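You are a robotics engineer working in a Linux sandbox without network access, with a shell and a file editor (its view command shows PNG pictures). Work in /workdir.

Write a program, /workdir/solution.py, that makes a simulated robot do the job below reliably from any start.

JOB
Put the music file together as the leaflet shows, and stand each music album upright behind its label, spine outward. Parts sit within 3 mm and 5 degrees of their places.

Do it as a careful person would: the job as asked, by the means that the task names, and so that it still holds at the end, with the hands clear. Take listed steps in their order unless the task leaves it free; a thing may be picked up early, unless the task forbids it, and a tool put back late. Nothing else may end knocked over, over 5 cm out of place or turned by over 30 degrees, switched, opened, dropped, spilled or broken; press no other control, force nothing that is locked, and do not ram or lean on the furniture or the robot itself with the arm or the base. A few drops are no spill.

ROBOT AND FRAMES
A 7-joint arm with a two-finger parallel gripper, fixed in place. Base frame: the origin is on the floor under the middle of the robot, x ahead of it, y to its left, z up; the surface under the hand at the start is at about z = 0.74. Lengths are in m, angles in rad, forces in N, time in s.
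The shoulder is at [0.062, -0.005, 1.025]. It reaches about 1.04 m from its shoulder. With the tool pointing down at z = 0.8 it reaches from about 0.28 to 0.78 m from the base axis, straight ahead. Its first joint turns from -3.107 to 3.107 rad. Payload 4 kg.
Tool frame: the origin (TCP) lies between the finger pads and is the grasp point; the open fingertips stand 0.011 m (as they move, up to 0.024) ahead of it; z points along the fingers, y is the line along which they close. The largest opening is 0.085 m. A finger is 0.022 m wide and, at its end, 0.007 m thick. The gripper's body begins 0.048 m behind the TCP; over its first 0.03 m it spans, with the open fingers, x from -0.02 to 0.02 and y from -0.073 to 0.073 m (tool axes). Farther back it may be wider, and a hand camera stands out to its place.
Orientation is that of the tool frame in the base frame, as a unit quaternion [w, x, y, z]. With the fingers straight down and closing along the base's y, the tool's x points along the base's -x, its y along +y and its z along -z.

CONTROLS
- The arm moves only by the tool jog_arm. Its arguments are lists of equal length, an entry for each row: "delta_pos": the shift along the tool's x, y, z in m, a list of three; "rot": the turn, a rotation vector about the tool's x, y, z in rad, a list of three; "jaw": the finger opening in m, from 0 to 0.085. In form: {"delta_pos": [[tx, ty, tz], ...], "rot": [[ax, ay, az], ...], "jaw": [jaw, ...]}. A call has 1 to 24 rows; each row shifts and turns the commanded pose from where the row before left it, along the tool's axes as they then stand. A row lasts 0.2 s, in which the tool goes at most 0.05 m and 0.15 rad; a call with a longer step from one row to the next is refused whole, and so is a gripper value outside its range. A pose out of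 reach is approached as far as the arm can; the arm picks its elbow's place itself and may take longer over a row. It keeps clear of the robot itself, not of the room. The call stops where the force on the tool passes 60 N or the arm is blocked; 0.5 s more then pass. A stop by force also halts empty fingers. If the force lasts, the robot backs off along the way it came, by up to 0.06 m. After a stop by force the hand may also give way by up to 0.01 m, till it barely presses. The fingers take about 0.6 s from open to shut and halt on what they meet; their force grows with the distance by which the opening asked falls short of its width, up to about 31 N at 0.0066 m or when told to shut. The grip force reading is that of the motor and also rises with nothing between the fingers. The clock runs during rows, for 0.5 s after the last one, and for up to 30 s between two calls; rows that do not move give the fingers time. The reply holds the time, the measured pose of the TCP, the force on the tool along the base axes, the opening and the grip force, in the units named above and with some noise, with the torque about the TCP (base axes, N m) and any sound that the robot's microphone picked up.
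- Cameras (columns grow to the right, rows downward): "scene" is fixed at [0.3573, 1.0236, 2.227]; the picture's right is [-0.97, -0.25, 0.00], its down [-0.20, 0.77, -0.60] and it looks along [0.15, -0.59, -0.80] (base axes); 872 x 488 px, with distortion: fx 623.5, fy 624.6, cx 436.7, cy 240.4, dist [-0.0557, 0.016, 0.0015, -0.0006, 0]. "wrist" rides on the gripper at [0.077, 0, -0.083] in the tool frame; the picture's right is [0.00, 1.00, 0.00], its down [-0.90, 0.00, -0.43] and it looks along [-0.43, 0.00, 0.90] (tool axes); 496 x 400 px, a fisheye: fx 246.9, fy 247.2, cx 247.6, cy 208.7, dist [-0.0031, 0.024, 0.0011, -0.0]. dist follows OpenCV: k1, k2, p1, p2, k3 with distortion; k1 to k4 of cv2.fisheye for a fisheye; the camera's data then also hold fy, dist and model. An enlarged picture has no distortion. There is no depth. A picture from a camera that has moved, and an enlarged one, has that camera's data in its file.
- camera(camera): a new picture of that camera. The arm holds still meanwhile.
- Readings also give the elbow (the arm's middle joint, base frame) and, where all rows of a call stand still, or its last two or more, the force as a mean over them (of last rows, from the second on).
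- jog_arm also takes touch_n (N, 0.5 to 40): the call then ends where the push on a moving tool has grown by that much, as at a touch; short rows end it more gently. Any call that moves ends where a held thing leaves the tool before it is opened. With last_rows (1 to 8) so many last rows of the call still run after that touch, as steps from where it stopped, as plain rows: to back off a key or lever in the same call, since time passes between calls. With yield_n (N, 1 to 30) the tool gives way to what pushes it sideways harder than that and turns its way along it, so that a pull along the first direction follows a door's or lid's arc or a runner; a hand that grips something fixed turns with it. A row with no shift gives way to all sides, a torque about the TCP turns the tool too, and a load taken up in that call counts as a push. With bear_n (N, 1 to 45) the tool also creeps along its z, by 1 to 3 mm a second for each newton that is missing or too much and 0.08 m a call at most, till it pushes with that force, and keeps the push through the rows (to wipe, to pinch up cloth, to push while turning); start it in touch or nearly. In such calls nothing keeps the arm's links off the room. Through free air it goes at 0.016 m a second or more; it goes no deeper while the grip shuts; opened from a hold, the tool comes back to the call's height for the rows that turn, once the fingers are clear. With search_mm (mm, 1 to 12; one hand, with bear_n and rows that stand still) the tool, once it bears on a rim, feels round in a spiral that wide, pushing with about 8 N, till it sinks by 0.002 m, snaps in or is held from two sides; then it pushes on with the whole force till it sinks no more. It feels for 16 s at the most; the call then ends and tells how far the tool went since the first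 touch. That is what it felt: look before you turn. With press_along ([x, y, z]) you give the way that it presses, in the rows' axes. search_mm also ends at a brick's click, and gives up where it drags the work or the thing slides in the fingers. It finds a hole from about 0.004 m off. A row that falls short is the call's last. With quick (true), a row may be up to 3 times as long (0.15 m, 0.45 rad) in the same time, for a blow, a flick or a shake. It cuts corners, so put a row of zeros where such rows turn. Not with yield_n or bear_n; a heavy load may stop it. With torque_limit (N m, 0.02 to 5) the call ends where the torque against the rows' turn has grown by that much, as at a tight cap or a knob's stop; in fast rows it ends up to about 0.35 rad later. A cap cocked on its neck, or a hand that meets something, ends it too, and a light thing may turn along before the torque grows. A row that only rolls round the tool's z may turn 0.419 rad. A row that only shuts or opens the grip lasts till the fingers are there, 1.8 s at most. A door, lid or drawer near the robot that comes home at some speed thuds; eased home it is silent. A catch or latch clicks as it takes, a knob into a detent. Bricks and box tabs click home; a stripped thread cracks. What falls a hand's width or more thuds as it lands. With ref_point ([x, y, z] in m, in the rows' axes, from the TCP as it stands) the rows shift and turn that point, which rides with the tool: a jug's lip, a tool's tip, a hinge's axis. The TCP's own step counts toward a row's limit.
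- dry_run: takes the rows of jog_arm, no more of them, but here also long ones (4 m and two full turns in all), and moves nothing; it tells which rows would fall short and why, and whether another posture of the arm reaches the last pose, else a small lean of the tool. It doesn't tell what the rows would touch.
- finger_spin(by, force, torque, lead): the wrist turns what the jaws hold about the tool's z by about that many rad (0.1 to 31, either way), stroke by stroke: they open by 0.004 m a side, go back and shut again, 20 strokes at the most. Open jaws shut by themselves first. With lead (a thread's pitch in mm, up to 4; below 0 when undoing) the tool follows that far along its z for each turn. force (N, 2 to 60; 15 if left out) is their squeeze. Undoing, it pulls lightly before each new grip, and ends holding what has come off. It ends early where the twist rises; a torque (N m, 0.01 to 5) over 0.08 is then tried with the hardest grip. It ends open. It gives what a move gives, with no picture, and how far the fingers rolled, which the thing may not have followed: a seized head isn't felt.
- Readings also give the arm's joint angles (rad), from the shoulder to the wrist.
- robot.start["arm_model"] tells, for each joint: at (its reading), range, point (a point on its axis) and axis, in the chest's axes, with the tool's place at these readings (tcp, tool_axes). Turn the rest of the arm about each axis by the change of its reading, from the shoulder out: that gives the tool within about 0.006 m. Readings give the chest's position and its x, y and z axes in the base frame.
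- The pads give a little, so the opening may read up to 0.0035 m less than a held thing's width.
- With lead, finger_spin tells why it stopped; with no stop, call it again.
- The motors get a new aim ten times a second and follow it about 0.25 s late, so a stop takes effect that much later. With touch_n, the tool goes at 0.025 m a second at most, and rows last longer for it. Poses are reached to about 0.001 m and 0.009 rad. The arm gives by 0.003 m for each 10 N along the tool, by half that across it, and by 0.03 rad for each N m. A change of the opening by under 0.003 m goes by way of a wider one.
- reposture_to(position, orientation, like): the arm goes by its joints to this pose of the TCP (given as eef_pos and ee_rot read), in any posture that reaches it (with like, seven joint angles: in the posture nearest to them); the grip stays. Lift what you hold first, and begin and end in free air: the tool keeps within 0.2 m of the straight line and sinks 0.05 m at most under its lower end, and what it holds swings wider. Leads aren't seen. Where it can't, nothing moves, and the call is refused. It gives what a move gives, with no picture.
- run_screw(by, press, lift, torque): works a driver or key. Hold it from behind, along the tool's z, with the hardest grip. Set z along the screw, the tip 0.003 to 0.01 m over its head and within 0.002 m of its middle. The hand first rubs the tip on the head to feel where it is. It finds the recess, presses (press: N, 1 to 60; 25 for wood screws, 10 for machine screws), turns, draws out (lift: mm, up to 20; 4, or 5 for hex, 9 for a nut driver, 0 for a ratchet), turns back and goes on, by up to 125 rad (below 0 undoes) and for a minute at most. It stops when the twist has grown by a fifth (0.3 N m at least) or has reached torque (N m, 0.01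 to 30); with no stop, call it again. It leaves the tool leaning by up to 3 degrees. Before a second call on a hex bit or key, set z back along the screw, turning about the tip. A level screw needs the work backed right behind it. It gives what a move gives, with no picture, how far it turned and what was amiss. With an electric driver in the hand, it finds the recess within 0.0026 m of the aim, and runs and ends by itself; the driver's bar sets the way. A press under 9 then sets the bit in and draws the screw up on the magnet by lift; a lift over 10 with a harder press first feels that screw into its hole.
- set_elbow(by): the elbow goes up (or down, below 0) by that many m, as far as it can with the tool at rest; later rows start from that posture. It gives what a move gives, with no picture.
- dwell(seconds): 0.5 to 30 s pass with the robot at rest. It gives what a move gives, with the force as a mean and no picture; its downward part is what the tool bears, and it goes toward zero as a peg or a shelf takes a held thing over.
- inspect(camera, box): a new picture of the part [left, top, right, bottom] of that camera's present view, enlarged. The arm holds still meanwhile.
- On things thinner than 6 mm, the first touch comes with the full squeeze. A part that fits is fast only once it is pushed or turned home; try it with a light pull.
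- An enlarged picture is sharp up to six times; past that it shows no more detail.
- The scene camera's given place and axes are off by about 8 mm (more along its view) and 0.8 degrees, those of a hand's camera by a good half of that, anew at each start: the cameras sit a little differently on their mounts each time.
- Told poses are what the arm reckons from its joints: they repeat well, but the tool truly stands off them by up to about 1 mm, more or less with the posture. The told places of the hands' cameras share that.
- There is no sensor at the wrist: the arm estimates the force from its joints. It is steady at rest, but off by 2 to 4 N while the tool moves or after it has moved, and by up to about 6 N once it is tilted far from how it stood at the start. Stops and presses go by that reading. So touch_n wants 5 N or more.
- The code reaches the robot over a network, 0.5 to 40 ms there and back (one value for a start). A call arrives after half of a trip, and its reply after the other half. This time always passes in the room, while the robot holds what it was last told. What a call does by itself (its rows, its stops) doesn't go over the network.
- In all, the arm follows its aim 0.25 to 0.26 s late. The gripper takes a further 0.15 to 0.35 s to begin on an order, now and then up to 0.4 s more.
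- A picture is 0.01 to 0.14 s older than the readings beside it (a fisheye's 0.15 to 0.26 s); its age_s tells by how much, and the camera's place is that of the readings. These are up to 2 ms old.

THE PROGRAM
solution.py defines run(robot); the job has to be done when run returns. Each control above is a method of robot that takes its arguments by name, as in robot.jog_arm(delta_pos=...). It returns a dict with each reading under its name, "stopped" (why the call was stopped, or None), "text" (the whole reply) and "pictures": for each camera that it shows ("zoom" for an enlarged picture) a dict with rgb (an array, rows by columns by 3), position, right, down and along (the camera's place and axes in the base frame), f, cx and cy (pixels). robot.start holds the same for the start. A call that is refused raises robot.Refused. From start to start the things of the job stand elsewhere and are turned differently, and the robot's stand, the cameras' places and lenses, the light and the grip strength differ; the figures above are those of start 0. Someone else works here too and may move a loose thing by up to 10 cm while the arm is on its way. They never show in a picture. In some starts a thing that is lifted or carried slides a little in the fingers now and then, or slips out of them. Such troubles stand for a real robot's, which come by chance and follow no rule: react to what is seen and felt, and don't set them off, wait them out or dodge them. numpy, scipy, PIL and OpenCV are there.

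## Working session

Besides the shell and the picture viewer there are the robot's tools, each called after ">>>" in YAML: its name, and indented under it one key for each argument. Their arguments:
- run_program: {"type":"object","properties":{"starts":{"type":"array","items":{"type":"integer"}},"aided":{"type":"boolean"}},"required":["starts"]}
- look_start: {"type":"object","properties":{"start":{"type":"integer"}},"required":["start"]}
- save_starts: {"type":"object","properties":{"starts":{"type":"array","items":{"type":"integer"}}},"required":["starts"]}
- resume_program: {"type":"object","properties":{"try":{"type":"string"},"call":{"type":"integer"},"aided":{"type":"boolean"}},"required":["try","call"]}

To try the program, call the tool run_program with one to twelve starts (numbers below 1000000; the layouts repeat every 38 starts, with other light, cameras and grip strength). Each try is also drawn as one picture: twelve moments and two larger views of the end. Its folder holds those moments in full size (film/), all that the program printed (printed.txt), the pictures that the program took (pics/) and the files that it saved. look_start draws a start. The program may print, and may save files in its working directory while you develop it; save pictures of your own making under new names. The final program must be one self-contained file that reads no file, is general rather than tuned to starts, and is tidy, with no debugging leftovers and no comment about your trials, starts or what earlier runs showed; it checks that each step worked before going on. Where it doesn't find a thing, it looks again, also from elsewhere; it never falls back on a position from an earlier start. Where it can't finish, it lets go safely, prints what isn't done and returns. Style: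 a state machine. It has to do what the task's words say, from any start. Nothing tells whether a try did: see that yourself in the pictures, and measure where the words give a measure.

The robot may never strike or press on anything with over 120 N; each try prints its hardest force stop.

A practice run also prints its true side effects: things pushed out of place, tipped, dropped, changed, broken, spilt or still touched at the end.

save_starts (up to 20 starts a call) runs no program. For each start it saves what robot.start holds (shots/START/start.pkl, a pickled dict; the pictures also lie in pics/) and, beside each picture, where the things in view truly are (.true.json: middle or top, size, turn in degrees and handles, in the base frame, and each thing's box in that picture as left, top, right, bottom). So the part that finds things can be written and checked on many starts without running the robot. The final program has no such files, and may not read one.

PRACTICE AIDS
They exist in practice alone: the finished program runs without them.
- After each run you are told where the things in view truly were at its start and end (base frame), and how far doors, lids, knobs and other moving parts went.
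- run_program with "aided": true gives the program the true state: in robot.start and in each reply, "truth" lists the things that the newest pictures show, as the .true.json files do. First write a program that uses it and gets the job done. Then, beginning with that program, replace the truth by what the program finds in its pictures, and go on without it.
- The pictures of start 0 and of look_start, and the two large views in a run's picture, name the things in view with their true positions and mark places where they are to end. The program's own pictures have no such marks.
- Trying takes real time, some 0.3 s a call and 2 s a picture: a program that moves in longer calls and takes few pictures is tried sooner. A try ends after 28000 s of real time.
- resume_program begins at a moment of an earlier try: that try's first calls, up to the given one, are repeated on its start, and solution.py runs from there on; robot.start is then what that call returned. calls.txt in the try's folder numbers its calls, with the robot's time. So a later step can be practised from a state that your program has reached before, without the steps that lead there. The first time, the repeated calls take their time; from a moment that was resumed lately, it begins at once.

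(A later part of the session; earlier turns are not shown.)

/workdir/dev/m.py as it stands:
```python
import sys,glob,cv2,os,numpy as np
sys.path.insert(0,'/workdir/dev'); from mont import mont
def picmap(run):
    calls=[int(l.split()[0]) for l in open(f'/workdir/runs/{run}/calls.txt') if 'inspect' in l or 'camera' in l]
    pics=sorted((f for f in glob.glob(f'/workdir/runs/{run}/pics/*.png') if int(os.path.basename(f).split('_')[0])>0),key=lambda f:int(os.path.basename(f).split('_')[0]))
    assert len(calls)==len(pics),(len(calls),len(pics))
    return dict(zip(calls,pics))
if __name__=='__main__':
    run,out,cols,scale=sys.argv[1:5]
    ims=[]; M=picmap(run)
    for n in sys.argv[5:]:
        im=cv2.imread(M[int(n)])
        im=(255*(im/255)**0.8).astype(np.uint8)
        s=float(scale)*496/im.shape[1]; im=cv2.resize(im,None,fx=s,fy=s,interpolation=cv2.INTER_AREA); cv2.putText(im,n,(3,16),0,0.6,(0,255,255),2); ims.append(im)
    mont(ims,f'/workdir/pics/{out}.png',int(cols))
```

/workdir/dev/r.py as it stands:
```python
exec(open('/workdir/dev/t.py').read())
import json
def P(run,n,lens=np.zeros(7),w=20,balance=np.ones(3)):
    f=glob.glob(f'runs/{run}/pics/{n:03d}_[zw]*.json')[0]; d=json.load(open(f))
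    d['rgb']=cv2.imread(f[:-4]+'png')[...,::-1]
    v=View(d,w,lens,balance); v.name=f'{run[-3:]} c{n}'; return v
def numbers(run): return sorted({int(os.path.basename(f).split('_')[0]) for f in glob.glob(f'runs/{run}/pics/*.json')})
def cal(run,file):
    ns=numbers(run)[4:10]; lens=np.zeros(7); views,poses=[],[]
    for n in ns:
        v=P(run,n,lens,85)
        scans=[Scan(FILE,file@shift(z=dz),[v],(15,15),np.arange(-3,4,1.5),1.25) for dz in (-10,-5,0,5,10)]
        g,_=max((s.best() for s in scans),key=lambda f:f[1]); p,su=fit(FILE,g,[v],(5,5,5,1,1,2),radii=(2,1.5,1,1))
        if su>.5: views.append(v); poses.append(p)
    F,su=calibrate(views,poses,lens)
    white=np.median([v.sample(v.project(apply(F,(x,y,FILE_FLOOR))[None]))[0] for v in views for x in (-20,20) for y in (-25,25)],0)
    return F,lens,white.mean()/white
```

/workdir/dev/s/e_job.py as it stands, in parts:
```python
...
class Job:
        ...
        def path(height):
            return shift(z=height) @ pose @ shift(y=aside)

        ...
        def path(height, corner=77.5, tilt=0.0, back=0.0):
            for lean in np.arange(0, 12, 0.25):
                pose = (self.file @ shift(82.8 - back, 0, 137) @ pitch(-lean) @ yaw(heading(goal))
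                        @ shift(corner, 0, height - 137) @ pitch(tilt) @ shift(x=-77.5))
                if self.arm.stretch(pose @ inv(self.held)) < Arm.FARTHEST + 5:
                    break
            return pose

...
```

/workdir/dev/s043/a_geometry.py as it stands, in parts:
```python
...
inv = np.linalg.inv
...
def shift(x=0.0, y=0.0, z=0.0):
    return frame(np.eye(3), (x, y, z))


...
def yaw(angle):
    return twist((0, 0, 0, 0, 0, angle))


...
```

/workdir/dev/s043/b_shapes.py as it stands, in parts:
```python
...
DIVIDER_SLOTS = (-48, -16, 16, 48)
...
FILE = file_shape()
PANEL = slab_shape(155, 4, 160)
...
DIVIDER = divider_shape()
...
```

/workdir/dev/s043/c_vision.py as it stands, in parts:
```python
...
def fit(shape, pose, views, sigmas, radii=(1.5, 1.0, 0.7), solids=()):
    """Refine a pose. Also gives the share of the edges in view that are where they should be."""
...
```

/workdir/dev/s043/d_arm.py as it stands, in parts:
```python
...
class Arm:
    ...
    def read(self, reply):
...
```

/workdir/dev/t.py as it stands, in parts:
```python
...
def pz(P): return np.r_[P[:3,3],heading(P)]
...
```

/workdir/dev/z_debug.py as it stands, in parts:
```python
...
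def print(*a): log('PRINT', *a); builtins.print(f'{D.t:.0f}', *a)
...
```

View /workdir/pics/a.png

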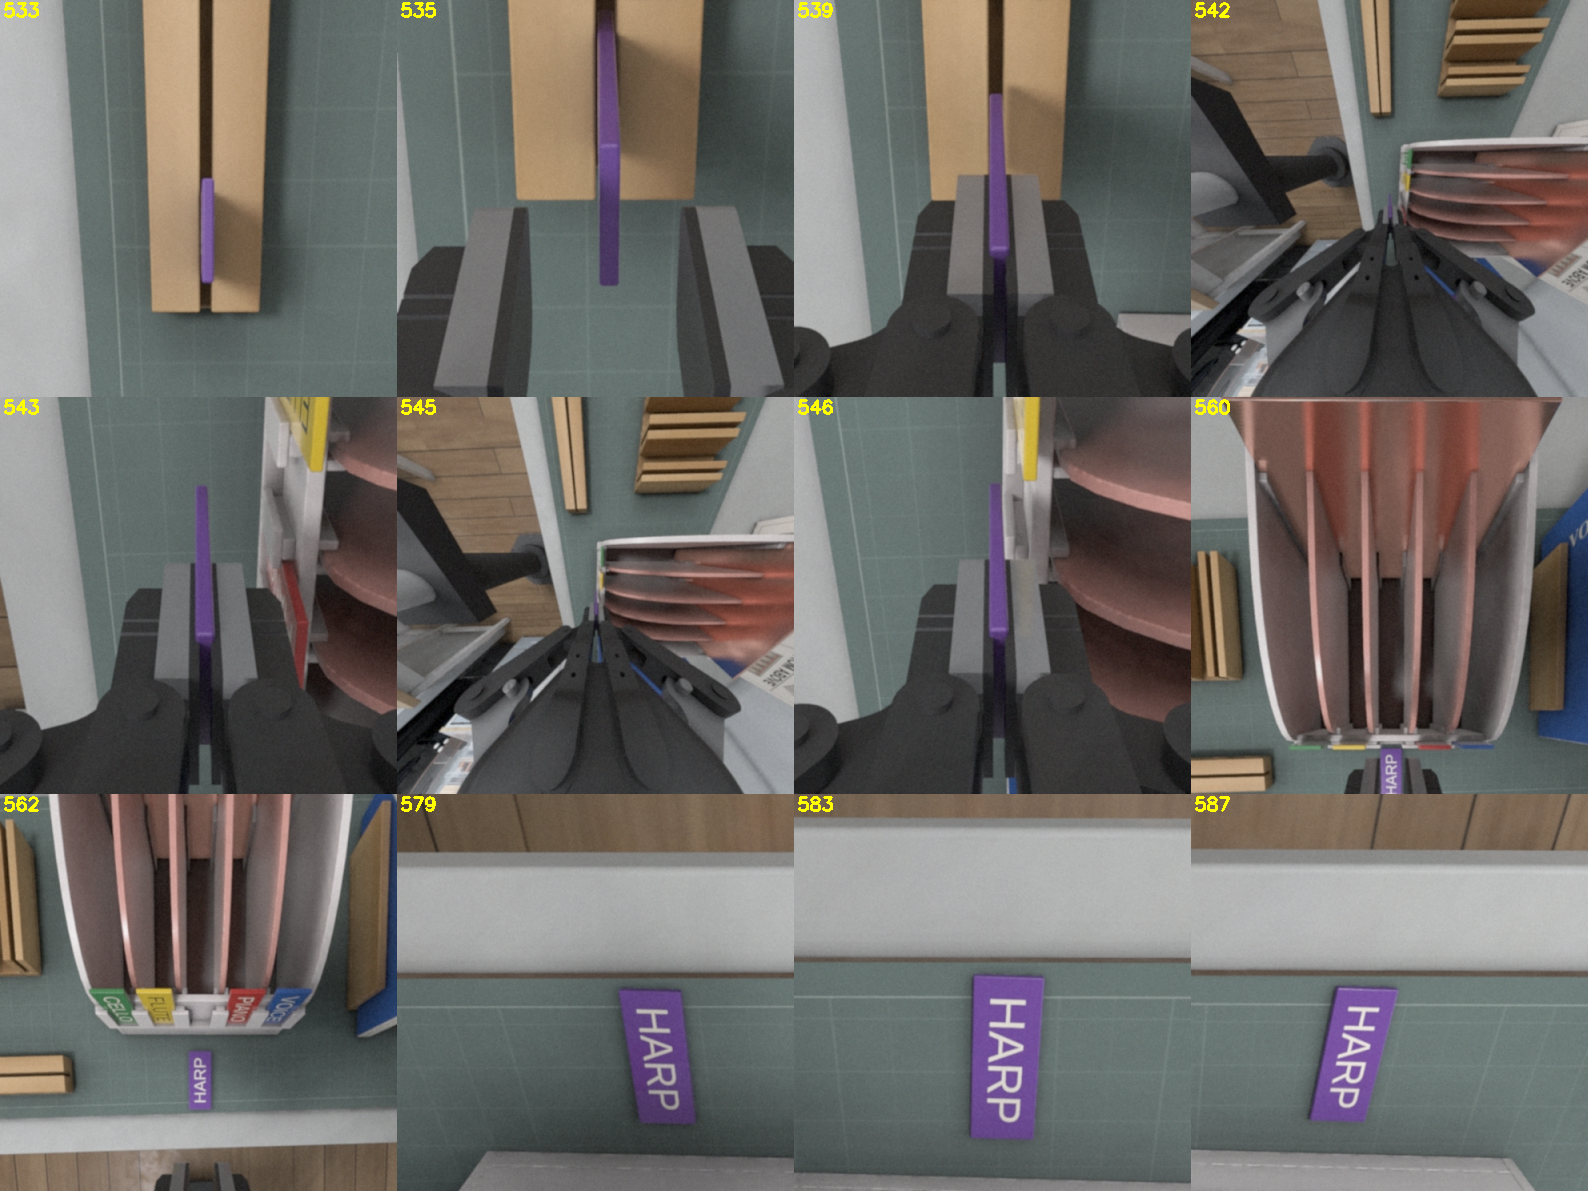

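View /workdir/pics/b.png

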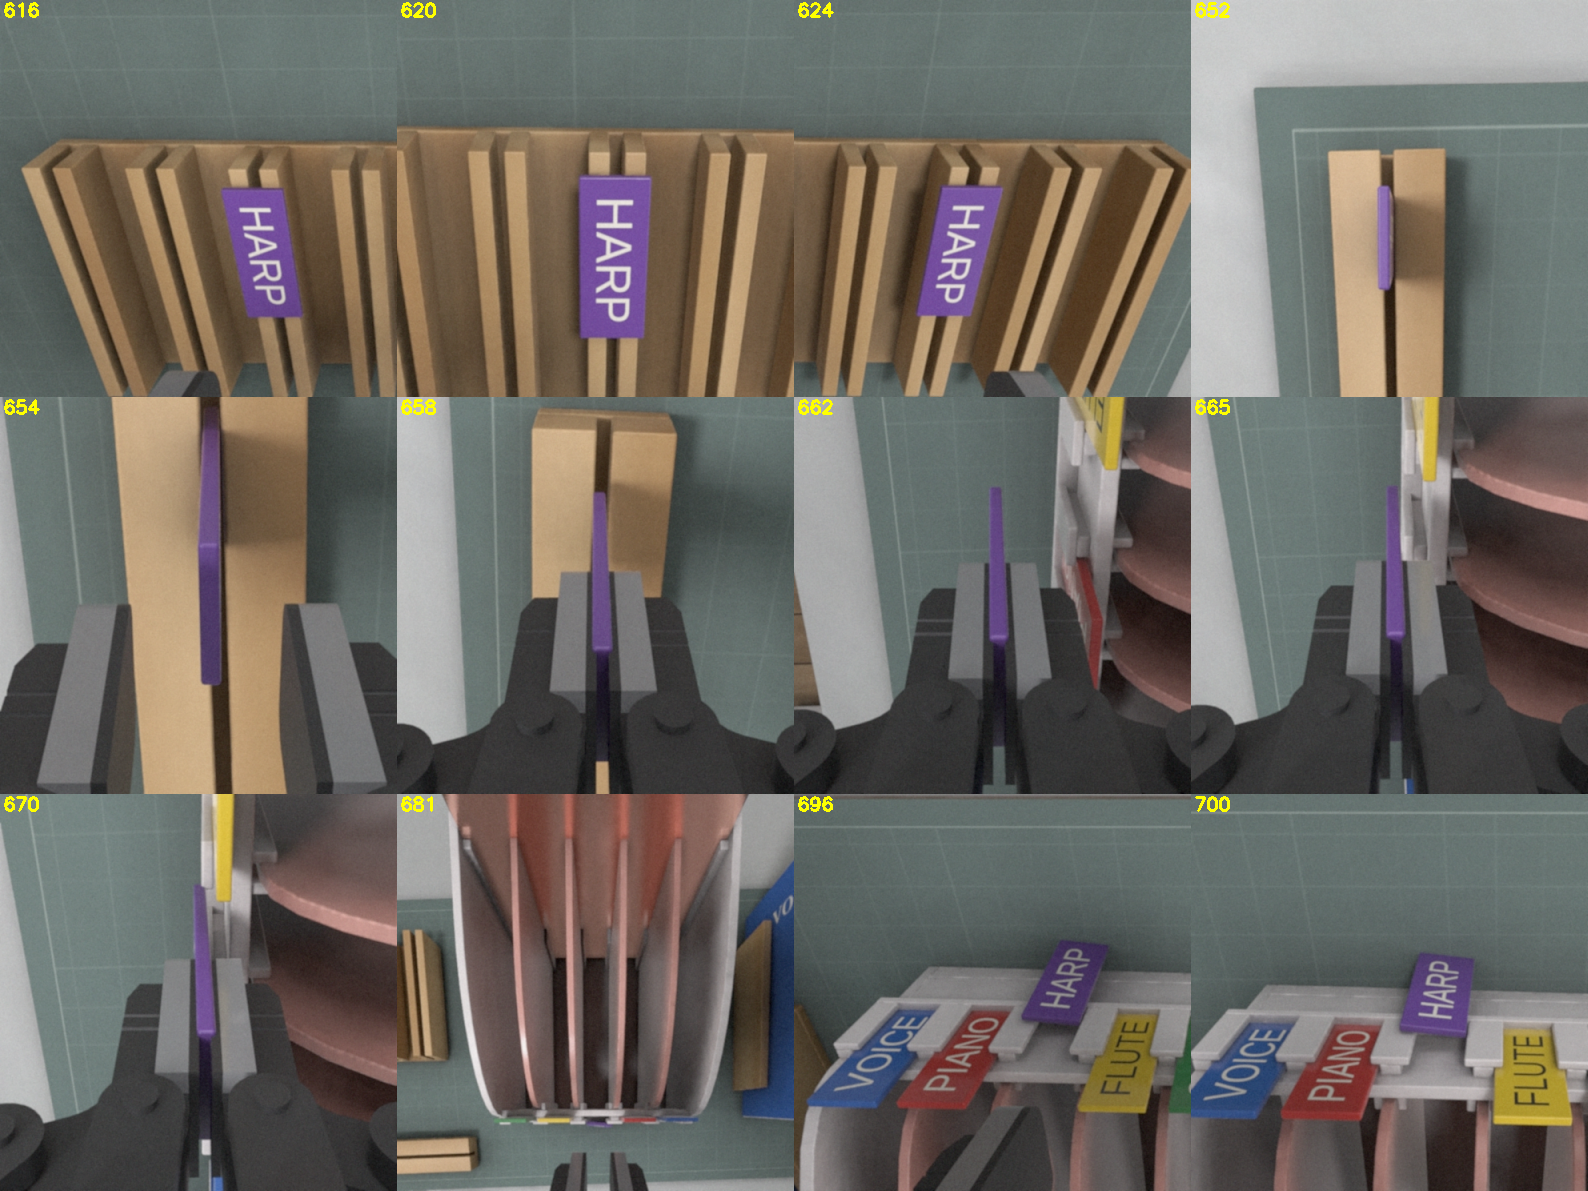

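View /workdir/pics/c.png

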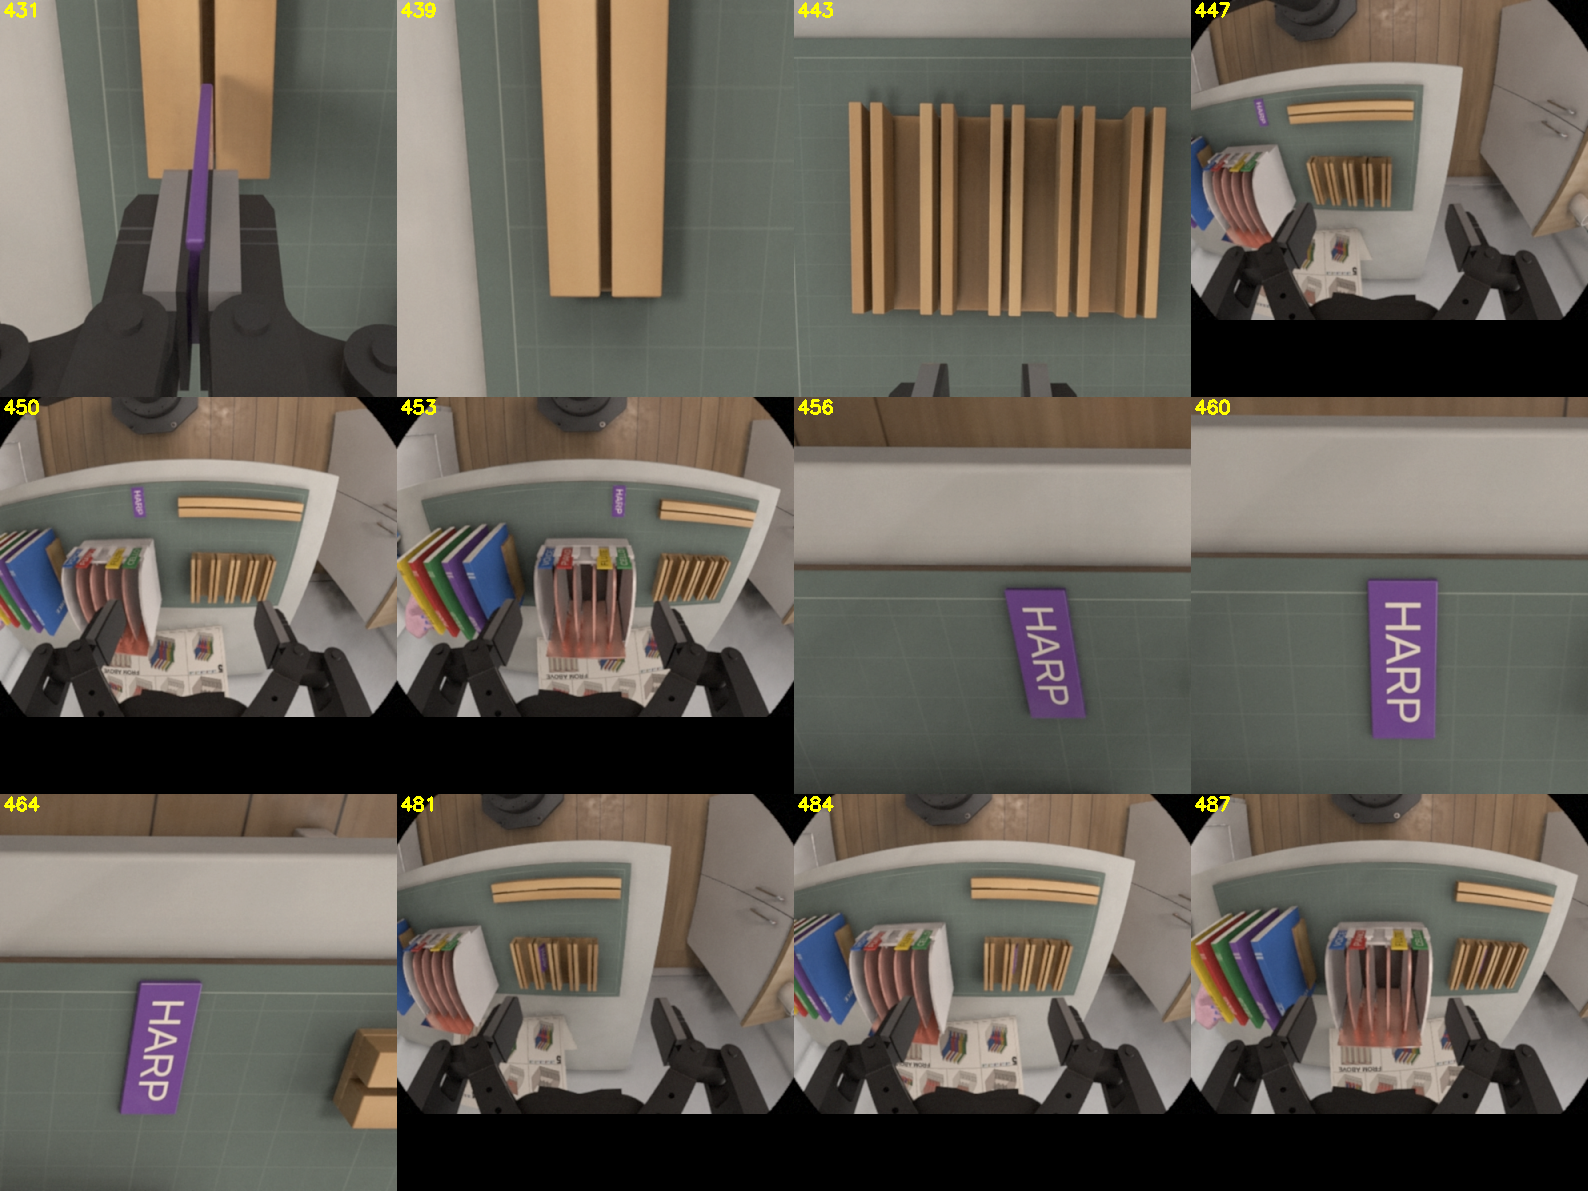

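```bash
cd /workdir; cat dev/s/b_shapes.py | sed -n 1,176p; sed -n 1,140p dev/s/c_vision.py
```

```text
# ---------------------------------------------------------------- what the things look like

class Shape:
    """Edge samples of a thing's top faces, the boxes that it fills and where its colour shows.

    The origin is in the middle of the foot. A flat part has its length along x and z up.
    """

    def __init__(self, size, pale=False):
        self.size, self.pale = np.array(size, float), pale
        self.points, self.along, self.inward = (np.zeros((0, 3)) for _ in range(3))
        self.groups, self.boxes = [], np.zeros((0, 2, 3))
        self.painted, self.bare = np.zeros((0, 3)), np.zeros((0, 3))
        self.ends = [self.size * (0.5, 0, 1)]       # what the camera sees of it while it is held

    def edge(self, start, end, inward, count, group=None):
        self.groups += [group or str(inward)] * count
        start, end = np.array(start, float), np.array(end, float)
        steps = (np.arange(count)[:, None] + 1) / (count + 1)
        self.points = np.r_[self.points, start + (end - start) * steps]
        self.along = np.r_[self.along, [(end - start) / norm(end - start)] * count]
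        self.inward = np.r_[self.inward, [inward] * count]

    def block(self, xs, ys, top, sides="", foot=0.0, spacing=7.0, least=2):
        """A box; sides names the edges of its top face that show, in capitals the upper ones."""
        (x0, x1), (y0, y1) = sorted(xs), sorted(ys)
        self.boxes = np.r_[self.boxes, [[(x0, y0, foot), (x1, y1, top)]]]
        rims = {"x": ((x0, y0), (x0, y1), (1, 0, 0)), "X": ((x1, y0), (x1, y1), (-1, 0, 0)),
                "y": ((x0, y0), (x1, y0), (0, 1, 0)), "Y": ((x0, y1), (x1, y1), (0, -1, 0))}
        for start, end, inward in (rims[side] for side in sides):
            count = max(least, int(norm(np.subtract(start, end)) / spacing))
            self.edge((*start, top), (*end, top), inward, count)

    def shoulder(self, front, length, low, high, ys):
        """A wall whose top rises from its front end along a quarter of an ellipse."""
        angles = np.linspace(0, np.pi / 2, 15)
        curve = np.c_[front + length * (1 - np.cos(angles)), low + (high - low) * np.sin(angles)]
        for index, ((x0, z0), (x1, z1)) in enumerate(zip(curve, curve[1:])):
            self.block((x0, x1), ys, z0)
            if index > 2:
                self.edge((x0, min(ys), z0), (x1, min(ys), z1), (0, 1, 0), 1)
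                self.edge((x0, max(ys), z0), (x1, max(ys), z1), (0, -1, 0), 1)

    def ending(self, x, z, slope=0.0):
        """More samples on both sides of a flat part's top edge, just short of its end at x."""
        inner = (x - np.sign(x) * 7, z + 7 * slope)
        for side in (-1, 1):
            y = side * self.size[1] / 2
            self.edge((x, y, z), (inner[0], y, inner[1]), (0, -side, 0), 2, f"ending {x}")

    def framed(self):
        """A flat part with samples on its front, rear and bottom edges as well."""
        shape, (x, y, _) = copy.deepcopy(self), self.size / 2
        front, rear = self.boxes[0, 1, 2], self.size[2]
        for side in (-y, y):
            shape.edge((-x, side, 0), (-x, side, front), (1, 0, 0), int(front / 10))
            shape.edge((x, side, 0), (x, side, rear), (-1, 0, 0), int(rear / 10))
            shape.edge((-x, side, 0), (x, side, 0), (0, 0, 1), 14)
        return shape

    def corners(self):
        low, high = self.boxes[:, 0].min(0), self.boxes[:, 1].max(0)
        return np.array(list(itertools.product(*zip(low, high))))

    def covers(self, points, margin=0.0):
        """Which points lie within the shape, or within a margin round it."""
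        low, high = self.boxes[:, 0] - margin, self.boxes[:, 1] + margin
        return ((points[:, None] >= low) & (points[:, None] <= high)).all(2).any(1)

    def skin(self, count):
        """Points strewn over a flat part's faces and front edge, each with its area as a vector."""
        length, thickness, height = self.size
        x, z = (np.arange(count)[:, None] * (0.754878, 0.569840) % 1 * (length, height)).T
        sides, front = np.arange(count) % 2 * 2 - 1, np.linspace(0, self.boxes[0, 1, 2], count // 20)
        points = np.r_[np.c_[x - length / 2, sides * thickness / 2, z], [(-length / 2, 0, z) for z in front]]
        areas = np.r_[np.outer(sides, (0, 2 * length * height / count, 0)),
                      [(-thickness * front[1], 0, 0)] * len(front)]
        return points[self.covers(points)], areas[self.covers(points)]


def slab_shape(length, thickness, height):
    shape = Shape((length, thickness, height))
    shape.block((-length / 2, length / 2), (-thickness / 2, thickness / 2), height, "xXyY",
                spacing=length / 14, least=4)
    shape.ending(-length / 2, height)
    shape.ending(length / 2, height)
    shape.painted = np.array([(x * length, 0, height) for x in np.linspace(-0.45, 0.45, 10)])
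    shape.bare = np.array([(x, 0, height) for x in (-length / 2 - 6, length / 2 + 6)])
    return shape


def label_shape():
    shape = slab_shape(24, 3, 62)
    shape.painted = np.array([(x, 0, z) for x in (-10, -4, 4, 10) for z in (60, 44, 24)])
    shape.bare = np.array([(x, 0, z) for x in (-17, 17) for z in (60, 44)])
    shape.ends = [(12, 0, 0), (-12, 0, 62)]
    return shape


def divider_shape():
    shape = Shape((157, 4, 125))
    shape.shoulder(-78.5, 103, 75, 125, (-2, 2))
    shape.block((24.5, 78.5), (-2, 2), 125, "XyY", spacing=9, least=4)
    shape.edge((-75.7, -2, 87), (-75.7, 2, 87), (1, 0, 0), 3)
    shape.ending(-75.7, 87, slope=1.5)
    shape.ending(78.5, 125)
    shape.painted = np.array([(x, 0, 125) for x in np.linspace(10, 74, 8)])
    shape.bare = np.array([(85, 0, 125)])
    return shape


def file_shape():
    shape = Shape((180, 166, 141), pale=True)
    shape.block((-82.9, -77.9), (-76, 76), 87, "xX")
    shape.block((-90, -82.9), (-83, 83), 48)
    shape.block((85.3, 90.3), (-72, 72), 60, "xX")
    for y in DIVIDER_SLOTS:
        for side in (-1, 1):
            shape.block((-77.9, -72), (y + 2.5 * side, y + 5.5 * side), 85, "XyY")
            shape.block((68.3, 80.3), (y + 2.5 * side, y + 5.5 * side), 60, "xyY")
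        shape.block((-90, -87.2), (y - 6.2, y + 6.2), 80, "xXyY", foot=48)
    for side in (-1, 1):
        wall = (78 * side, 83 * side)
        shape.block((-90, -84), (74 * side, 83 * side), 80)
        shape.shoulder(-84, 118.5, 84, 141, wall)
        shape.block((34.5, 90.3), wall, 141, "XyY")
        for rail in ((75.3, 80.3), (85.3, 90.3)):
            shape.block(rail, (73 * side, 78 * side), 137, "xX")
    return shape


def rack_shape():
    shape = Shape((120, 179.2, 31), pale=True)
    shape.block((-60, 60), (-89.6, 89.6), 6)
    for y, side in itertools.product(range(-80, 81, 40), (-1, 1)):
        shape.block((-60, 60), (y + 2.4 * side, y + 9.6 * side), 31, "xXyY", spacing=15)
    return shape


def book_block_shape():
    shape = Shape((150, 214, 51), pale=True)
    shape.block((-75, 75), (-107, 107), 6)
    for y in np.arange(-103.5, 104, 23):
        shape.block((-75, 75), (y - 3.5, y + 3.5), 51, "xXyY", spacing=15)
    return shape


def off_mat_shape():
    shape = Shape((6000, 6000, 0))
    for xs, ys in (((-3000, -205), (-3000, 3000)), ((160, 3000), (-3000, 3000)),
                   ((-205, 160), (430, 3000)), ((-205, 160), (-3000, -430))):
        shape.block(xs, ys, 0, foot=-5)
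    return shape


DIVIDER_SLOTS = (-48, -16, 16, 48)
COMPARTMENTS = (64, 32, 0, -32, -64)
FILE = file_shape()
PANEL = slab_shape(155, 4, 160)
PANEL_ON_SIDE = slab_shape(160, 4, 155)
DIVIDER = divider_shape()
LABEL = label_shape()
ALBUM_LYING = slab_shape(210, 14, 148)
ALBUM_STANDING = slab_shape(148, 14, 210)
RACK = rack_shape()
BOOK_BLOCK = book_block_shape()
OFF_MAT = off_mat_shape()           # round the file; wood out there is coloured like the plates
STRIP = slab_shape(48, 36, 14)      # the piece of the label strip round one label's foot

# Hue, its spread, and the least and the most saturation.
COLOURS = {"red": (0, 12, 0.5, 1), "yellow": (48, 8, 0.55, 1), "green": (127, 20, 0.36, 1),
           "blue": (220, 16, 0.42, 1), "purple": (268, 20, 0.35, 1),
           "pink": (10, 14, 0.18, 0.5), "copper": (14, 16, 0.15, 0.8)}
ALBUM_COLOURS = ("red", "yellow", "green", "blue", "purple")


# ---------------------------------------------------------------- seeing

CAMERA_MOUNT = shift(77, 0, -83) @ pitch(-25.5) @ yaw(90)


def entry(origin, rays, boxes):
    """After how many of its own lengths each ray from the origin enters one of the boxes."""
    rays = np.where(abs(rays) < 1e-9, 1e-9, rays)[:, None]
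    first, second = (boxes[:, 0] + 0.2 - origin) / rays, (boxes[:, 1] - 0.2 - origin) / rays
    enter, leave = np.minimum(first, second).max(2), np.maximum(first, second).min(2)
    return np.where((enter < leave) & (leave > 0), enter, np.inf).min(1)


class View:
    """A picture of the hand camera. lens holds the error of its mount and focal length."""

    def __init__(self, picture, opening, lens, balance):
        self.image = cv2.GaussianBlur(np.float32(picture["rgb"] * balance), (0, 0), 0.7)
        axes = np.array([picture["right"], picture["down"], picture["along"]]).T
        self.told = frame(Rotation.from_matrix(axes).as_matrix(),
                          np.multiply(picture["position"], 1000))
        self.tool = self.told @ inv(CAMERA_MOUNT)
        self.focal = np.array([picture["f"], picture.get("fy", picture["f"])])
        self.centre = np.array([picture["cx"], picture["cy"]])
        self.fisheye = np.r_[1, picture["dist"]] if picture.get("model") == "fisheye" else None
        self.lens = lens
        half = opening / 2
        self.hand = np.array([[(-13, half - 0.5, -25), (13, half + 14, 26)],
                              [(-13, -half - 14, -25), (13, 0.5 - half, 26)],
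                              [(-21, half - 0.5, -45), (21, half + 36, -17)],
                              [(-21, -half - 36, -45), (21, 0.5 - half, -17)],
                              [(-22, -76, -160), (22, 76, -46)]])

    def camera(self, lens=None):
        return self.told @ twist(self.lens if lens is None else lens)

    def project(self, points, lens=None):
        lens = self.lens if lens is None else lens
        local = apply(inv(self.camera(lens)), points)
        if self.fisheye is None:
            scale = 1 / np.maximum(local[..., 2], 1e-3)
        else:
            radius = np.hypot(local[..., 0], local[..., 1]) + 1e-9
            angle = np.arctan2(radius, local[..., 2])
            scale = angle * np.polyval(self.fisheye[::-1], angle ** 2) / radius
        return self.centre + local[..., :2] * scale[..., None] * self.focal * (1 + lens[6] / 100)

    def contains(self, pixels, margin=4):
        size = np.array(self.image.shape[1::-1])
        return ((pixels > margin) & (pixels < size - 1 - margin)).all(-1)

    def rays(self, step=1):
        """The directions in which the pixels of an enlarged picture look, at a depth of one."""
        rows, columns = np.mgrid[:self.image.shape[0]:step, :self.image.shape[1]:step]
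        flat = (np.dstack([columns, rows]) - self.centre) / self.focal / (1 + self.lens[6] / 100)
        return np.dstack([flat, np.ones(rows.shape)]) @ self.camera()[:3, :3].T

    def reach(self, rays, solids):
        """After how many of their own lengths rays meet the hand or a (shape, pose) solid."""
        eye, flat = self.camera()[:3, 3], rays.reshape(-1, 3)
        bodies = [(self.hand, self.tool)] + [(shape.boxes, pose) for shape, pose in solids]
        return np.min([entry(apply(inv(pose), eye), flat @ pose[:3, :3], boxes)
                       for boxes, pose in bodies], 0).reshape(rays.shape[:-1])

    def shows(self, points, solids=()):
        """Which points lie in the picture, behind neither the hand nor a solid."""
        return self.contains(self.project(points)) & (self.reach(points - self.camera()[:3, 3], solids) >= 1)

    def sample(self, pixels):
        rows_columns = [pixels[..., 1], pixels[..., 0]]
        return np.stack([map_coordinates(self.image[..., channel], rows_columns, order=1,
                                         mode="nearest") for channel in range(3)], -1)


def likeness(rgb, colour):
    """From 0 to 1, how much pixels have the named colour."""
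    hsv = cv2.cvtColor(np.float32(rgb).reshape(-1, 1, 3), cv2.COLOR_RGB2HSV)
    hue, saturation, value = np.moveaxis(hsv.reshape(np.shape(rgb)), -1, 0)
    middle, spread, palest, deepest = COLOURS[colour]
    off = abs((hue - middle + 180) % 360 - 180) / spread
    return (np.clip(3 - 2 * off, 0, 1) * np.clip((value - 18) / 14, 0, 1)
            * np.clip(1 + np.minimum(saturation - palest, deepest - saturation) / 0.1, 0, 1))


class Scan:
    """Scores a shape at every shift within the plane of a pose, for several turns about its z."""

    def __init__(self, shape, pose, views, span, turns, step, colour=None, solids=()):
        self.pose, self.views, self.step, self.colour = pose, views, step, colour
        self.solids, self.layers = solids, {}
        self.span = np.ceil(np.divide(span, step)).astype(int)
        outline = np.r_[shape.points, shape.painted, shape.bare]
        rim = np.max([abs(apply(yaw(turn), outline)[:, :2]).max(0) for turn in turns], 0)
        self.rim = (rim / step).astype(int) + 2
        self.scores, self.turns = np.zeros((2, *2 * self.span + 1), np.float32)
        for turn in turns:
            score = self.score(shape, yaw(turn))
            better = score > self.scores
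            self.scores[better], self.turns[better] = score[better], turn
        self.layers.clear()

    def places(self, span, height):
        xs, ys = np.mgrid[-span[0]:span[0] + 1, -span[1]:span[1] + 1] * self.step
        return apply(self.pose, np.stack([xs, ys, np.full(xs.shape, height)], -1))

    def layer(self, height):
        """The pictures laid onto a plane: edge strength in eight directions, then the colour."""
        height = round(height / self.step) * self.step
        if height in self.layers:
            return self.layers[height]
        points = self.places(self.span + self.rim, height)
        size, coarse = points.shape[:2], points[::4, ::4]
        edges, paint = np.zeros((8, *size), np.float32), np.ones(size, np.float32)
        seen = np.zeros(size, np.float32)
        for view in self.views:
            rays = coarse - view.camera()[:3, 3]
            shown = view.shows(coarse.reshape(-1, 3), self.solids).reshape(coarse.shape[:2])
            shown &= norm(rays[..., :2], axis=2) < -1.3 * rays[..., 2]
            if not shown.any():
                continue
            shown = shown.repeat(4, 0).repeat(4, 1)[:size[0], :size[1]]
            flat = cv2.remap(view.image, np.float32(view.project(points)), None, cv2.INTER_LINEAR)
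            dx, dy = np.gradient(cv2.GaussianBlur(flat, (0, 0), 0.6), axis=(0, 1))
            xx, xy, yy = (dx * dx).sum(2), (dx * dy).sum(2), (dy * dy).sum(2)
            steep = [np.sqrt(np.maximum(xx * c * c + 2 * xy * c * s + yy * s * s, 0))
                     for c, s in np.float32([(np.cos(a), np.sin(a)) for a in np.arange(8) * np.pi / 8])]
            for k in range(8):
                edges[k] += shown * np.maximum(steep[k] - steep[k - 4], 0) / (steep[k] + 8)
            if self.colour:
                paint = np.where(shown, np.minimum(paint, likeness(flat, self.colour)), paint)
            seen += shown
        lacking = np.maximum(min(2, len(self.views)) - seen, 0)
        shares = np.r_[edges + 0.15 * lacking, [paint * seen]] / (seen + lacking)
        self.layers[height] = np.uint8(255 * shares + 0.5)
        return self.layers[height]

    def mean(self, points, channels):
        total = np.zeros(2 * self.span + 1, np.float32)
        for point, channel in zip(points, channels):
            x, y = self.rim + np.round(point[:2] / self.step).astype(int)
```

```bash
cd /workdir; sed -n 140,375p dev/s/c_vision.py
```

```text
            x, y = self.rim + np.round(point[:2] / self.step).astype(int)
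            total += self.layer(point[2])[channel, x:x + total.shape[0], y:y + total.shape[1]]
        return total / 255 / max(1, len(points))

    def score(self, shape, turn):
        """High only where the edges on all sides show, and the colour fills the shape alone."""
        points, inward = apply(turn, shape.points), apply(turn, shape.inward)
        directions = np.round(np.arctan2(inward[:, 1], inward[:, 0]) * 8 / np.pi).astype(int) % 8
        sides = [np.equal(shape.groups, group) for group in sorted(set(shape.groups))]
        score = np.exp(np.average([np.log(self.mean(points[side], directions[side]) + 0.05)
                                   for side in sides], 0, [side.sum() ** 0.5 for side in sides]))
        if self.colour:
            paint = self.mean(apply(turn, shape.painted), itertools.repeat(8))
            spill = self.mean(apply(turn, shape.bare), itertools.repeat(8))
            score = score * (0.1 + 0.9 * paint) * (1 - 0.7 * spill)
        return score

    def best(self, taken=(), margin=12):
        """The best (pose, score) that keeps off the footprints of some (shape, pose) solids."""
        places, scores = self.places(self.span, 0), self.scores
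        for shape, pose in taken:
            off = abs(apply(inv(pose), places)[..., :2]) - shape.size[:2] / 2
            scores = scores * (off.max(2) > (12 if shape is LABEL else margin))
        index = np.unravel_index(scores.argmax(), scores.shape)
        return frame(self.pose[:3, :3], places[index]) @ yaw(self.turns[index]), float(scores[index])


class Matches:
    """The edges that a view shows within some mm of where a shape's edges are expected."""

    def __init__(self, shape, pose, view, radius, solids=()):
        points = apply(pose, shape.points)
        index = np.flatnonzero(view.shows(points, [(shape, pose), *solids]))
        self.view, self.expected = view, len(index)
        pixels = view.project(points[index])
        along = view.project(apply(pose, (shape.points + 0.1 * shape.along)[index])) - pixels
        inward = view.project(apply(pose, (shape.points + 0.1 * shape.inward)[index])) - pixels
        along /= norm(along, axis=1, keepdims=True) + 1e-12
        normal = along[:, ::-1] * (-1, 1)
        normal *= np.where((inward * normal).sum(1) < 0, -1, 1)[:, None]
        self.scale = view.focal[0] / norm(points - view.camera()[:3, 3], axis=1).mean()
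        extent = max(2.0, radius * self.scale)
        offsets = np.arange(-extent - 1.5, extent + 1.51, 0.5)
        across = pixels[:, None] + normal[:, None] * offsets[:, None]
        profile = np.mean([view.sample(across + k * along[:, None]) for k in (-1.5, 0, 1.5)], 0)
        slope, offsets = (profile[:, 4:] - profile[:, :-4]) / 2, offsets[3:-3]
        slope = slope.mean(2) if shape.pale else norm(slope, axis=2) / np.sqrt(3)
        before, top, after = slope[:, :-2], slope[:, 1:-1], slope[:, 2:]
        peaks = top * (top >= np.maximum(before, after)) * np.exp(-0.5 * (offsets / extent) ** 2)
        peak = peaks.argmax(1)
        before, top, after = (part[np.arange(len(peak)), peak] for part in (before, top, after))
        found = peaks.max(1) > 1.5
        offset = offsets[peak] + (before - after) / np.minimum(before - 2 * top + after, -1e-6) / 4
        self.index, self.normal = index[found], normal[found]
        self.points = shape.points[self.index]
        self.pixels = (pixels + normal * offset[:, None])[found]
        self.weight = np.minimum(top[found] / 8, 1)

    def misses(self, pose, lens=None):
        """How far the edges found lie from those of the shape at this pose, in mm."""
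        pixels = self.view.project(apply(pose, self.points), lens)
        return ((pixels - self.pixels) * self.normal).sum(1) / self.scale

    def tolerance(self):
        return max(0.25, 0.45 / self.scale)


def robust_solve(misses, weights, values, sigmas):
    """Gauss-Newton with Cauchy weights, and a prior that draws the values toward zero."""
    values, free = np.array(values, float), np.flatnonzero(sigmas)
    prior = np.diag(1 / np.square(np.array(sigmas, float)[free]))
    for _ in range(5):
        now = misses(values)
        slopes = np.array([(misses(values + 0.01 * unit) - now) / 0.01
                           for unit in np.eye(len(values))[free]])
        weighted = slopes * weights / (1 + (now / 2) ** 2)
        values[free] -= np.linalg.solve(weighted @ slopes.T + prior,
                                        weighted @ now + prior @ values[free])
    return values


def fit(shape, pose, views, sigmas, radii=(1.5, 1.0, 0.7), solids=()):
    """Refine a pose. Also gives the share of the edges in view that are where they should be."""
    values = np.zeros(6)
    for radius in radii:
        sets = [Matches(shape, pose @ twist(values), view, radius, solids) for view in views]

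        def misses(values):
            return np.concatenate([m.misses(pose @ twist(values)) / m.tolerance() for m in sets])

        values = robust_solve(misses, np.concatenate([m.weight for m in sets]), values, sigmas)
    support = (abs(misses(values)) < 2.5).sum() / max(12, sum(m.expected for m in sets))
    return pose @ twist(values), support


def calibrate(views, poses, lens):
    """Find the camera's error from views of the file and its pose in each. Gives the true pose."""
    sigmas = np.r_[4, 4, 8, 0.7, 0.7, 0.7, 0.3, 9, 9, 9, 0, 0, 2, [0.3] * 3 * len(views)]
    values = np.r_[lens, np.zeros(len(sigmas) - 7)]
    start = shift(*poses[0][:3, 3]) @ yaw(heading(poses[0]))

    def placed(values):
        return [shift(*play) @ start @ twist(values[7:13]) for play in values[13:].reshape(-1, 3)]

    def misses(values):
        return np.concatenate([m.misses(pose, values[:7]) / m.tolerance()
                               for m, pose in zip(sets, placed(values))])

    for radius in (1.0, 1.0, 0.7):
        sets = [Matches(FILE, pose, view, radius) for view, pose in zip(views, poses)]
        for _ in range(2):
            values = robust_solve(misses, np.concatenate([m.weight for m in sets]) / 4, values, sigmas)
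        lens[:], poses = values[:7], placed(values)
    support = (abs(misses(values)) < 2.5).sum() / max(1, sum(m.expected for m in sets))
    return start @ twist(values[7:13]), support


def end_evidence(shape, pose, view, drops, end, back, colour):
    """For each drop below the pose, how clearly the part's edge runs up to this end and stops."""
    def pixels(offset):
        return view.project(apply(pose, np.add(end, offset)) - drops[:, None] * (0, 0, 1))

    def colours(steps, side):
        return view.sample(tip[:, None] + back[:, None] * steps[:, None] + across[:, None] * side)

    def contrast(a, b):
        difference = norm(a - b, axis=-1)
        return difference / (difference + 20)

    def stripe(steps):
        half = shape.size[1] / 2
        sides = [np.max([contrast(colours(steps, side * inner), colours(steps, side * (half + 1.3)))
                         for inner in (0, half - 0.5)], 0) for side in (-1, 1)]
        return (np.minimum(*sides) * (likeness(colours(steps, 0), colour) if colour else 1)).mean(1)

    tip = pixels((0, 0, 0))
    across, back = pixels((0, 1, 0)) - tip, pixels(back) - tip
    back /= norm(back, axis=1, keepdims=True)
    near, far = np.linspace(0.4, 1.4, 4), np.linspace(1.5, 6, 6)
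    stops = [np.maximum(stripe(steps) - stripe(-steps) + 0.15, 0)
             for steps in (part * norm(across, axis=1).mean() for part in (near, far))]
    cut = np.mean([contrast(colours(np.array([2.0]), side), colours(np.array([-2.0]), side))[:, 0]
                   for side in np.array([-0.2, 0, 0.2]) * shape.size[1]], 0)
    return cut * np.sqrt(stops[0] * stops[1]) * view.contains(tip)


def plate_cue(shape, pose, view, drops, colour):
    """For each drop, how clearly a plate's top edge ends where its far corner would be."""
    evidence = end_evidence(shape, pose, view, drops, shape.ends[0], (-1, 0, 0), None)
    return (evidence + maximum_filter1d(evidence, 13)) / 2


def label_cue(shape, pose, view, drops, colour):
    """For each drop, how clearly a label's lit face lies between its shaded top and its foot."""
    blur = 1.3      # the step in brightness shows this much too high
    points = apply(pose, shape.size * (0.5, 0, 1)) - (drops[:, None] - blur) * (0, 0, 1)
    tip = view.project(points)
    across, down = (view.project(points + way) - tip for way in (pose[:3, 1], (0, 0, -1)))
    down *= (norm(across, axis=1) / norm(down, axis=1))[:, None]
    face, top = (view.sample(tip[:, None] + side * down[:, None] * np.linspace(0.4, 2, 6)[:, None])
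                 for side in (1, -1))
    lit, shaded = face.max(2).mean(1), top.max(2).mean(1)
    head = likeness(face, colour).mean(1) * np.maximum(lit - shaded, 0) / (lit + 10)
    foot = end_evidence(shape, pose, view, drops, shape.ends[0], (0, 0, 1), colour)
    return head * (0.3 + maximum_filter1d(foot, 41))


def album_cue(shape, pose, view, drops, colour):
    """For each drop, how well the width at which an album's top face would show fits its edges."""
    length, width, top = shape.size
    x, _, height = apply(inv(pose), view.camera()[:3, 3]) - (0, 0, top)
    xs, ys = np.linspace(18, min(length / 2 - 10, x + 22), 24), np.arange(-13, 13, 0.1)
    points = np.stack(np.broadcast_arrays(xs[:, None], ys, top), -1)
    middles = np.arange(-2.5, 2.6, 0.05)[:, None]
    half = (width - 0.2) / 2 * height / (height + drops)
    best = np.zeros(len(drops))
    for turn in np.arange(-1, 1.1, 0.25):
        colours = view.sample(view.project(apply(pose @ yaw(turn), points)))
        slope = np.quantile(norm(colours[:, 4:] - colours[:, :-4], axis=2), 0.25, 0)
        left, right = (np.interp(middles + side * half, ys[2:-2], slope / (slope + 100))
                       for side in (-1, 1))
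        best = np.maximum(best, np.sqrt(left * right).max(0))
    return best


def find_colour(views, colour, places, allowed):
    """The place of a grid round which the views agree best on a colour, and how well they do."""
    shares = np.sort([likeness(view.sample(view.project(places)), colour) for view in views], 0)
    score = uniform_filter(shares[:2].mean(0) * allowed, (5, 5, 1))
    index = np.unravel_index(score.argmax(), score.shape)
    return places[index], score[index]


def fit_outline(shape, views, colour, near):
    """The pose of a box's middle, any way up, that fits its patch of colour in each view.

    Also gives the typical miss in mm.
    """
    angles = np.radians(np.arange(0, 360, 15))
    ways = np.array([np.cos(angles), np.sin(angles)])
    corners = shape.corners() - shape.corners().mean(0)
    patches = []
    for view in views:
        mask = np.uint8(likeness(view.image, colour) > 0.3)
        contours, _ = cv2.findContours(mask, cv2.RETR_EXTERNAL, cv2.CHAIN_APPROX_SIMPLE)
        if not contours:
            return shift(*near), np.inf
        extents = (max(contours, key=cv2.contourArea)[:, 0] @ ways).max(0)
        patches.append((view, extents, view.focal[0] / norm(view.camera()[:3, 3] - near)))

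    def misses(values):
        points, blur = apply(twist(values), corners), values[6]
        return np.concatenate([((view.project(points) @ ways).max(0) - extents) / scale + blur
                               for view, extents, scale in patches] + [[3 * blur]])

    def solve(values, loss):
        return least_squares(misses, values, loss=loss, f_scale=0.4, max_nfev=25)

    starts = [np.r_[untwist(shift(*near) @ yaw(turn) @ roll(tilt) @ pitch(spin)), 0]
              for turn in range(0, 360, 60) for tilt, spin in ((25, 0), (70, 0), (35, 90))]
    best = min((solve(start, "soft_l1") for start in starts), key=lambda found: found.cost)
    best = solve(best.x, "cauchy")
    return twist(best.x), np.quantile(abs(best.fun), 0.7)


def right_way_up(middle, view):
    """A label's pose from that of its middle: -y toward the view, the lettering running down z."""
    if apply(inv(middle), view.camera()[:3, 3])[1] > 0:
        middle = middle @ yaw(180)
    xs, zs = np.mgrid[-9:9:0.2, -29:29:0.2]
    face = view.sample(view.project(apply(middle, np.dstack([xs, np.full(xs.shape, -1.5), zs]))))
    ink = norm(face - np.median(face, (0, 1)), axis=2)
    _, _, stats, centres = cv2.connectedComponentsWithStats(np.uint8(ink > np.quantile(ink, 0.95) / 2))
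    left, _, width, _, area = stats[1:].T
    heavy_side = area @ (centres[1:, 0] - left - (width - 1) / 2)    # capitals begin with their stems
    head = middle[2, 2] if abs(middle[2, 2]) > 0.85 else heavy_side
```

```bash
cd /workdir; cat > dev/t49.py <<'E'
exec(open('/workdir/dev/r.py').read())
from m import picmap
run='043_start142'; M=picmap(run); num={c:int(os.path.basename(f).split('_')[0]) for c,f in M.items()}
F0,lens,bal=cal(run,shift(674,0,747)); print(pz(F0),lens,bal)
pickle.dump((F0,lens,bal),open('/tmp/c142.pkl','wb'))
V=lambda c,w=20:P(run,num[c],lens,w,bal)
g=shift(643,-3,F0[2,3])@yaw(-2)
sol=[(PANEL,g@shift(82.8,0,12)@yaw(90))]+[(DIVIDER,g@shift(1.5,y,12)) for y in DIVIDER_SLOTS]
F,s=fit(FILE,g,[V(560,11),V(562,11)],(2,2,.3,0,0,1),solids=sol); print('check views',pz(F),s)
F2,s=fit(FILE,g,[V(681,11),V(683,11)],(2,2,.3,0,0,1),solids=sol); print('check views',pz(F2),s)
for c in sorted(M):
    if 380<c<690:
        v=V(c,3); t=inv(F)@v.tool
        if abs(t[0,3]+95)<25 and t[2,3]<170 and abs(t[1,3])<70:
            p,s=fit(FILE,F,[v],(2,2,.3,0,0,1),solids=sol)
            print(c,'tool',pz(t),'f',round(v.focal[0]),'fit from true',pz(inv(F)@p),round(s,2))
E
python3 dev/t49.py
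```

```text
[673.16  -1.14 747.2   -0.09] [-0.35  7.85  3.96 -0.03  0.06  0.16 -0.66] [0.97 1.01 1.01]
check views [641.74  -3.72 746.56  -1.75] 0.6904761904761905
check views [642.2   -3.74 746.72  -1.87] 0.7106741573033708
408 tool [-111.16   33.9   155.22   89.76] f 175 fit from true [ 0.14  0.95 -0.35  0.02] 0.84
409 tool [-111.15   33.9   155.22   89.76] f 761 fit from true [ 0.39  0.74  0.24 -0.04] 0.98
411 tool [-93.08  34.89 149.58  89.76] f 175 fit from true [-0.38  0.55 -0.18 -0.04] 0.82
412 tool [-93.08  34.89 149.58  89.76] f 748 fit from true [-0.08  0.25  0.19 -0.22] 0.86
441 tool [-110.51  -29.71  154.71   89.82] f 174 fit from true [ 1.11  0.96  0.92 -0.16] 0.87
442 tool [-110.57  -29.8   154.89   89.81] f 767 fit from true [0.16 0.04 0.25 0.06] 0.53
444 tool [-92.23 -29.34 150.8   89.8 ] f 173 fit from true [-0.11 -0.03 -0.22 -0.16] 0.83
445 tool [-92.23 -29.35 150.81  89.8 ] f 759 fit from true [ 0.14  0.12  0.17 -0.06] 0.89
474 tool [-111.25  -60.69  154.62   89.76] f 187 fit from true [-0.12  0.06 -0.71 -0.34] 0.8
475 tool [-111.25  -60.69  154.62   89.76] f 761 fit from true [ 0.24  0.29  0.16 -0.14] 0.85
477 tool [-93.76 -60.45 149.62  89.8 ] f 183 fit from true [-0.1  -0.15 -0.8  -0.36] 0.75
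478 tool [-93.77 -60.55 149.62  89.79] f 754 fit from true [ 0.32  0.    0.05 -0.29] 0.79
483 tool [-85.75 -61.08 130.79  89.77] f 748 fit from true [ 0.62 -0.25  0.01 -0.62] 0.93
509 tool [-111.1    66.71  154.2    89.91] f 191 fit from true [ 0.4   0.53  0.07 -0.02] 0.82
510 tool [-111.09   66.71  154.2    89.92] f 767 fit from true [ 0.58  0.22  0.21 -0.09] 0.89
512 tool [-92.47  66.87 149.8   89.92] f 191 fit from true [-0.43  0.57  0.27 -0.09] 0.7
513 tool [-92.47  66.87 149.8   89.92] f 759 fit from true [-0.14 -0.17  0.01 -0.36] 0.73
542 tool [-110.95    1.93  153.48   89.94] f 116 fit from true [-0.07  0.5   0.05 -0.12] 0.7
543 tool [-110.95    1.93  153.47   89.94] f 760 fit from true [0.35 0.51 0.25 0.1 ] 0.77
545 tool [-93.14   2.77 148.79  89.93] f 116 fit from true [-1.24  0.45 -0.59 -0.12] 0.68
546 tool [-93.13   2.67 148.79  89.93] f 748 fit from true [ 0.02 -0.02  0.15 -0.26] 0.67
661 tool [-110.86    2.09  154.09   89.93] f 116 fit from true [ 0.21  0.58 -0.09 -0.13] 0.73
662 tool [-110.86    2.19  154.09   89.93] f 760 fit from true [0.71 0.6  0.13 0.04] 0.8
664 tool [-93.25   3.23 149.79  89.93] f 116 fit from true [-1.06  0.33 -0.46 -0.12] 0.61
665 tool [-93.12   3.23 149.89  89.93] f 748 fit from true [ 0.65  0.1   0.09 -0.23] 0.78
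670 tool [-89.05   1.79 135.2   89.75] f 748 fit from true [ 0.43 -0.31  0.01 -0.49] 0.63
```

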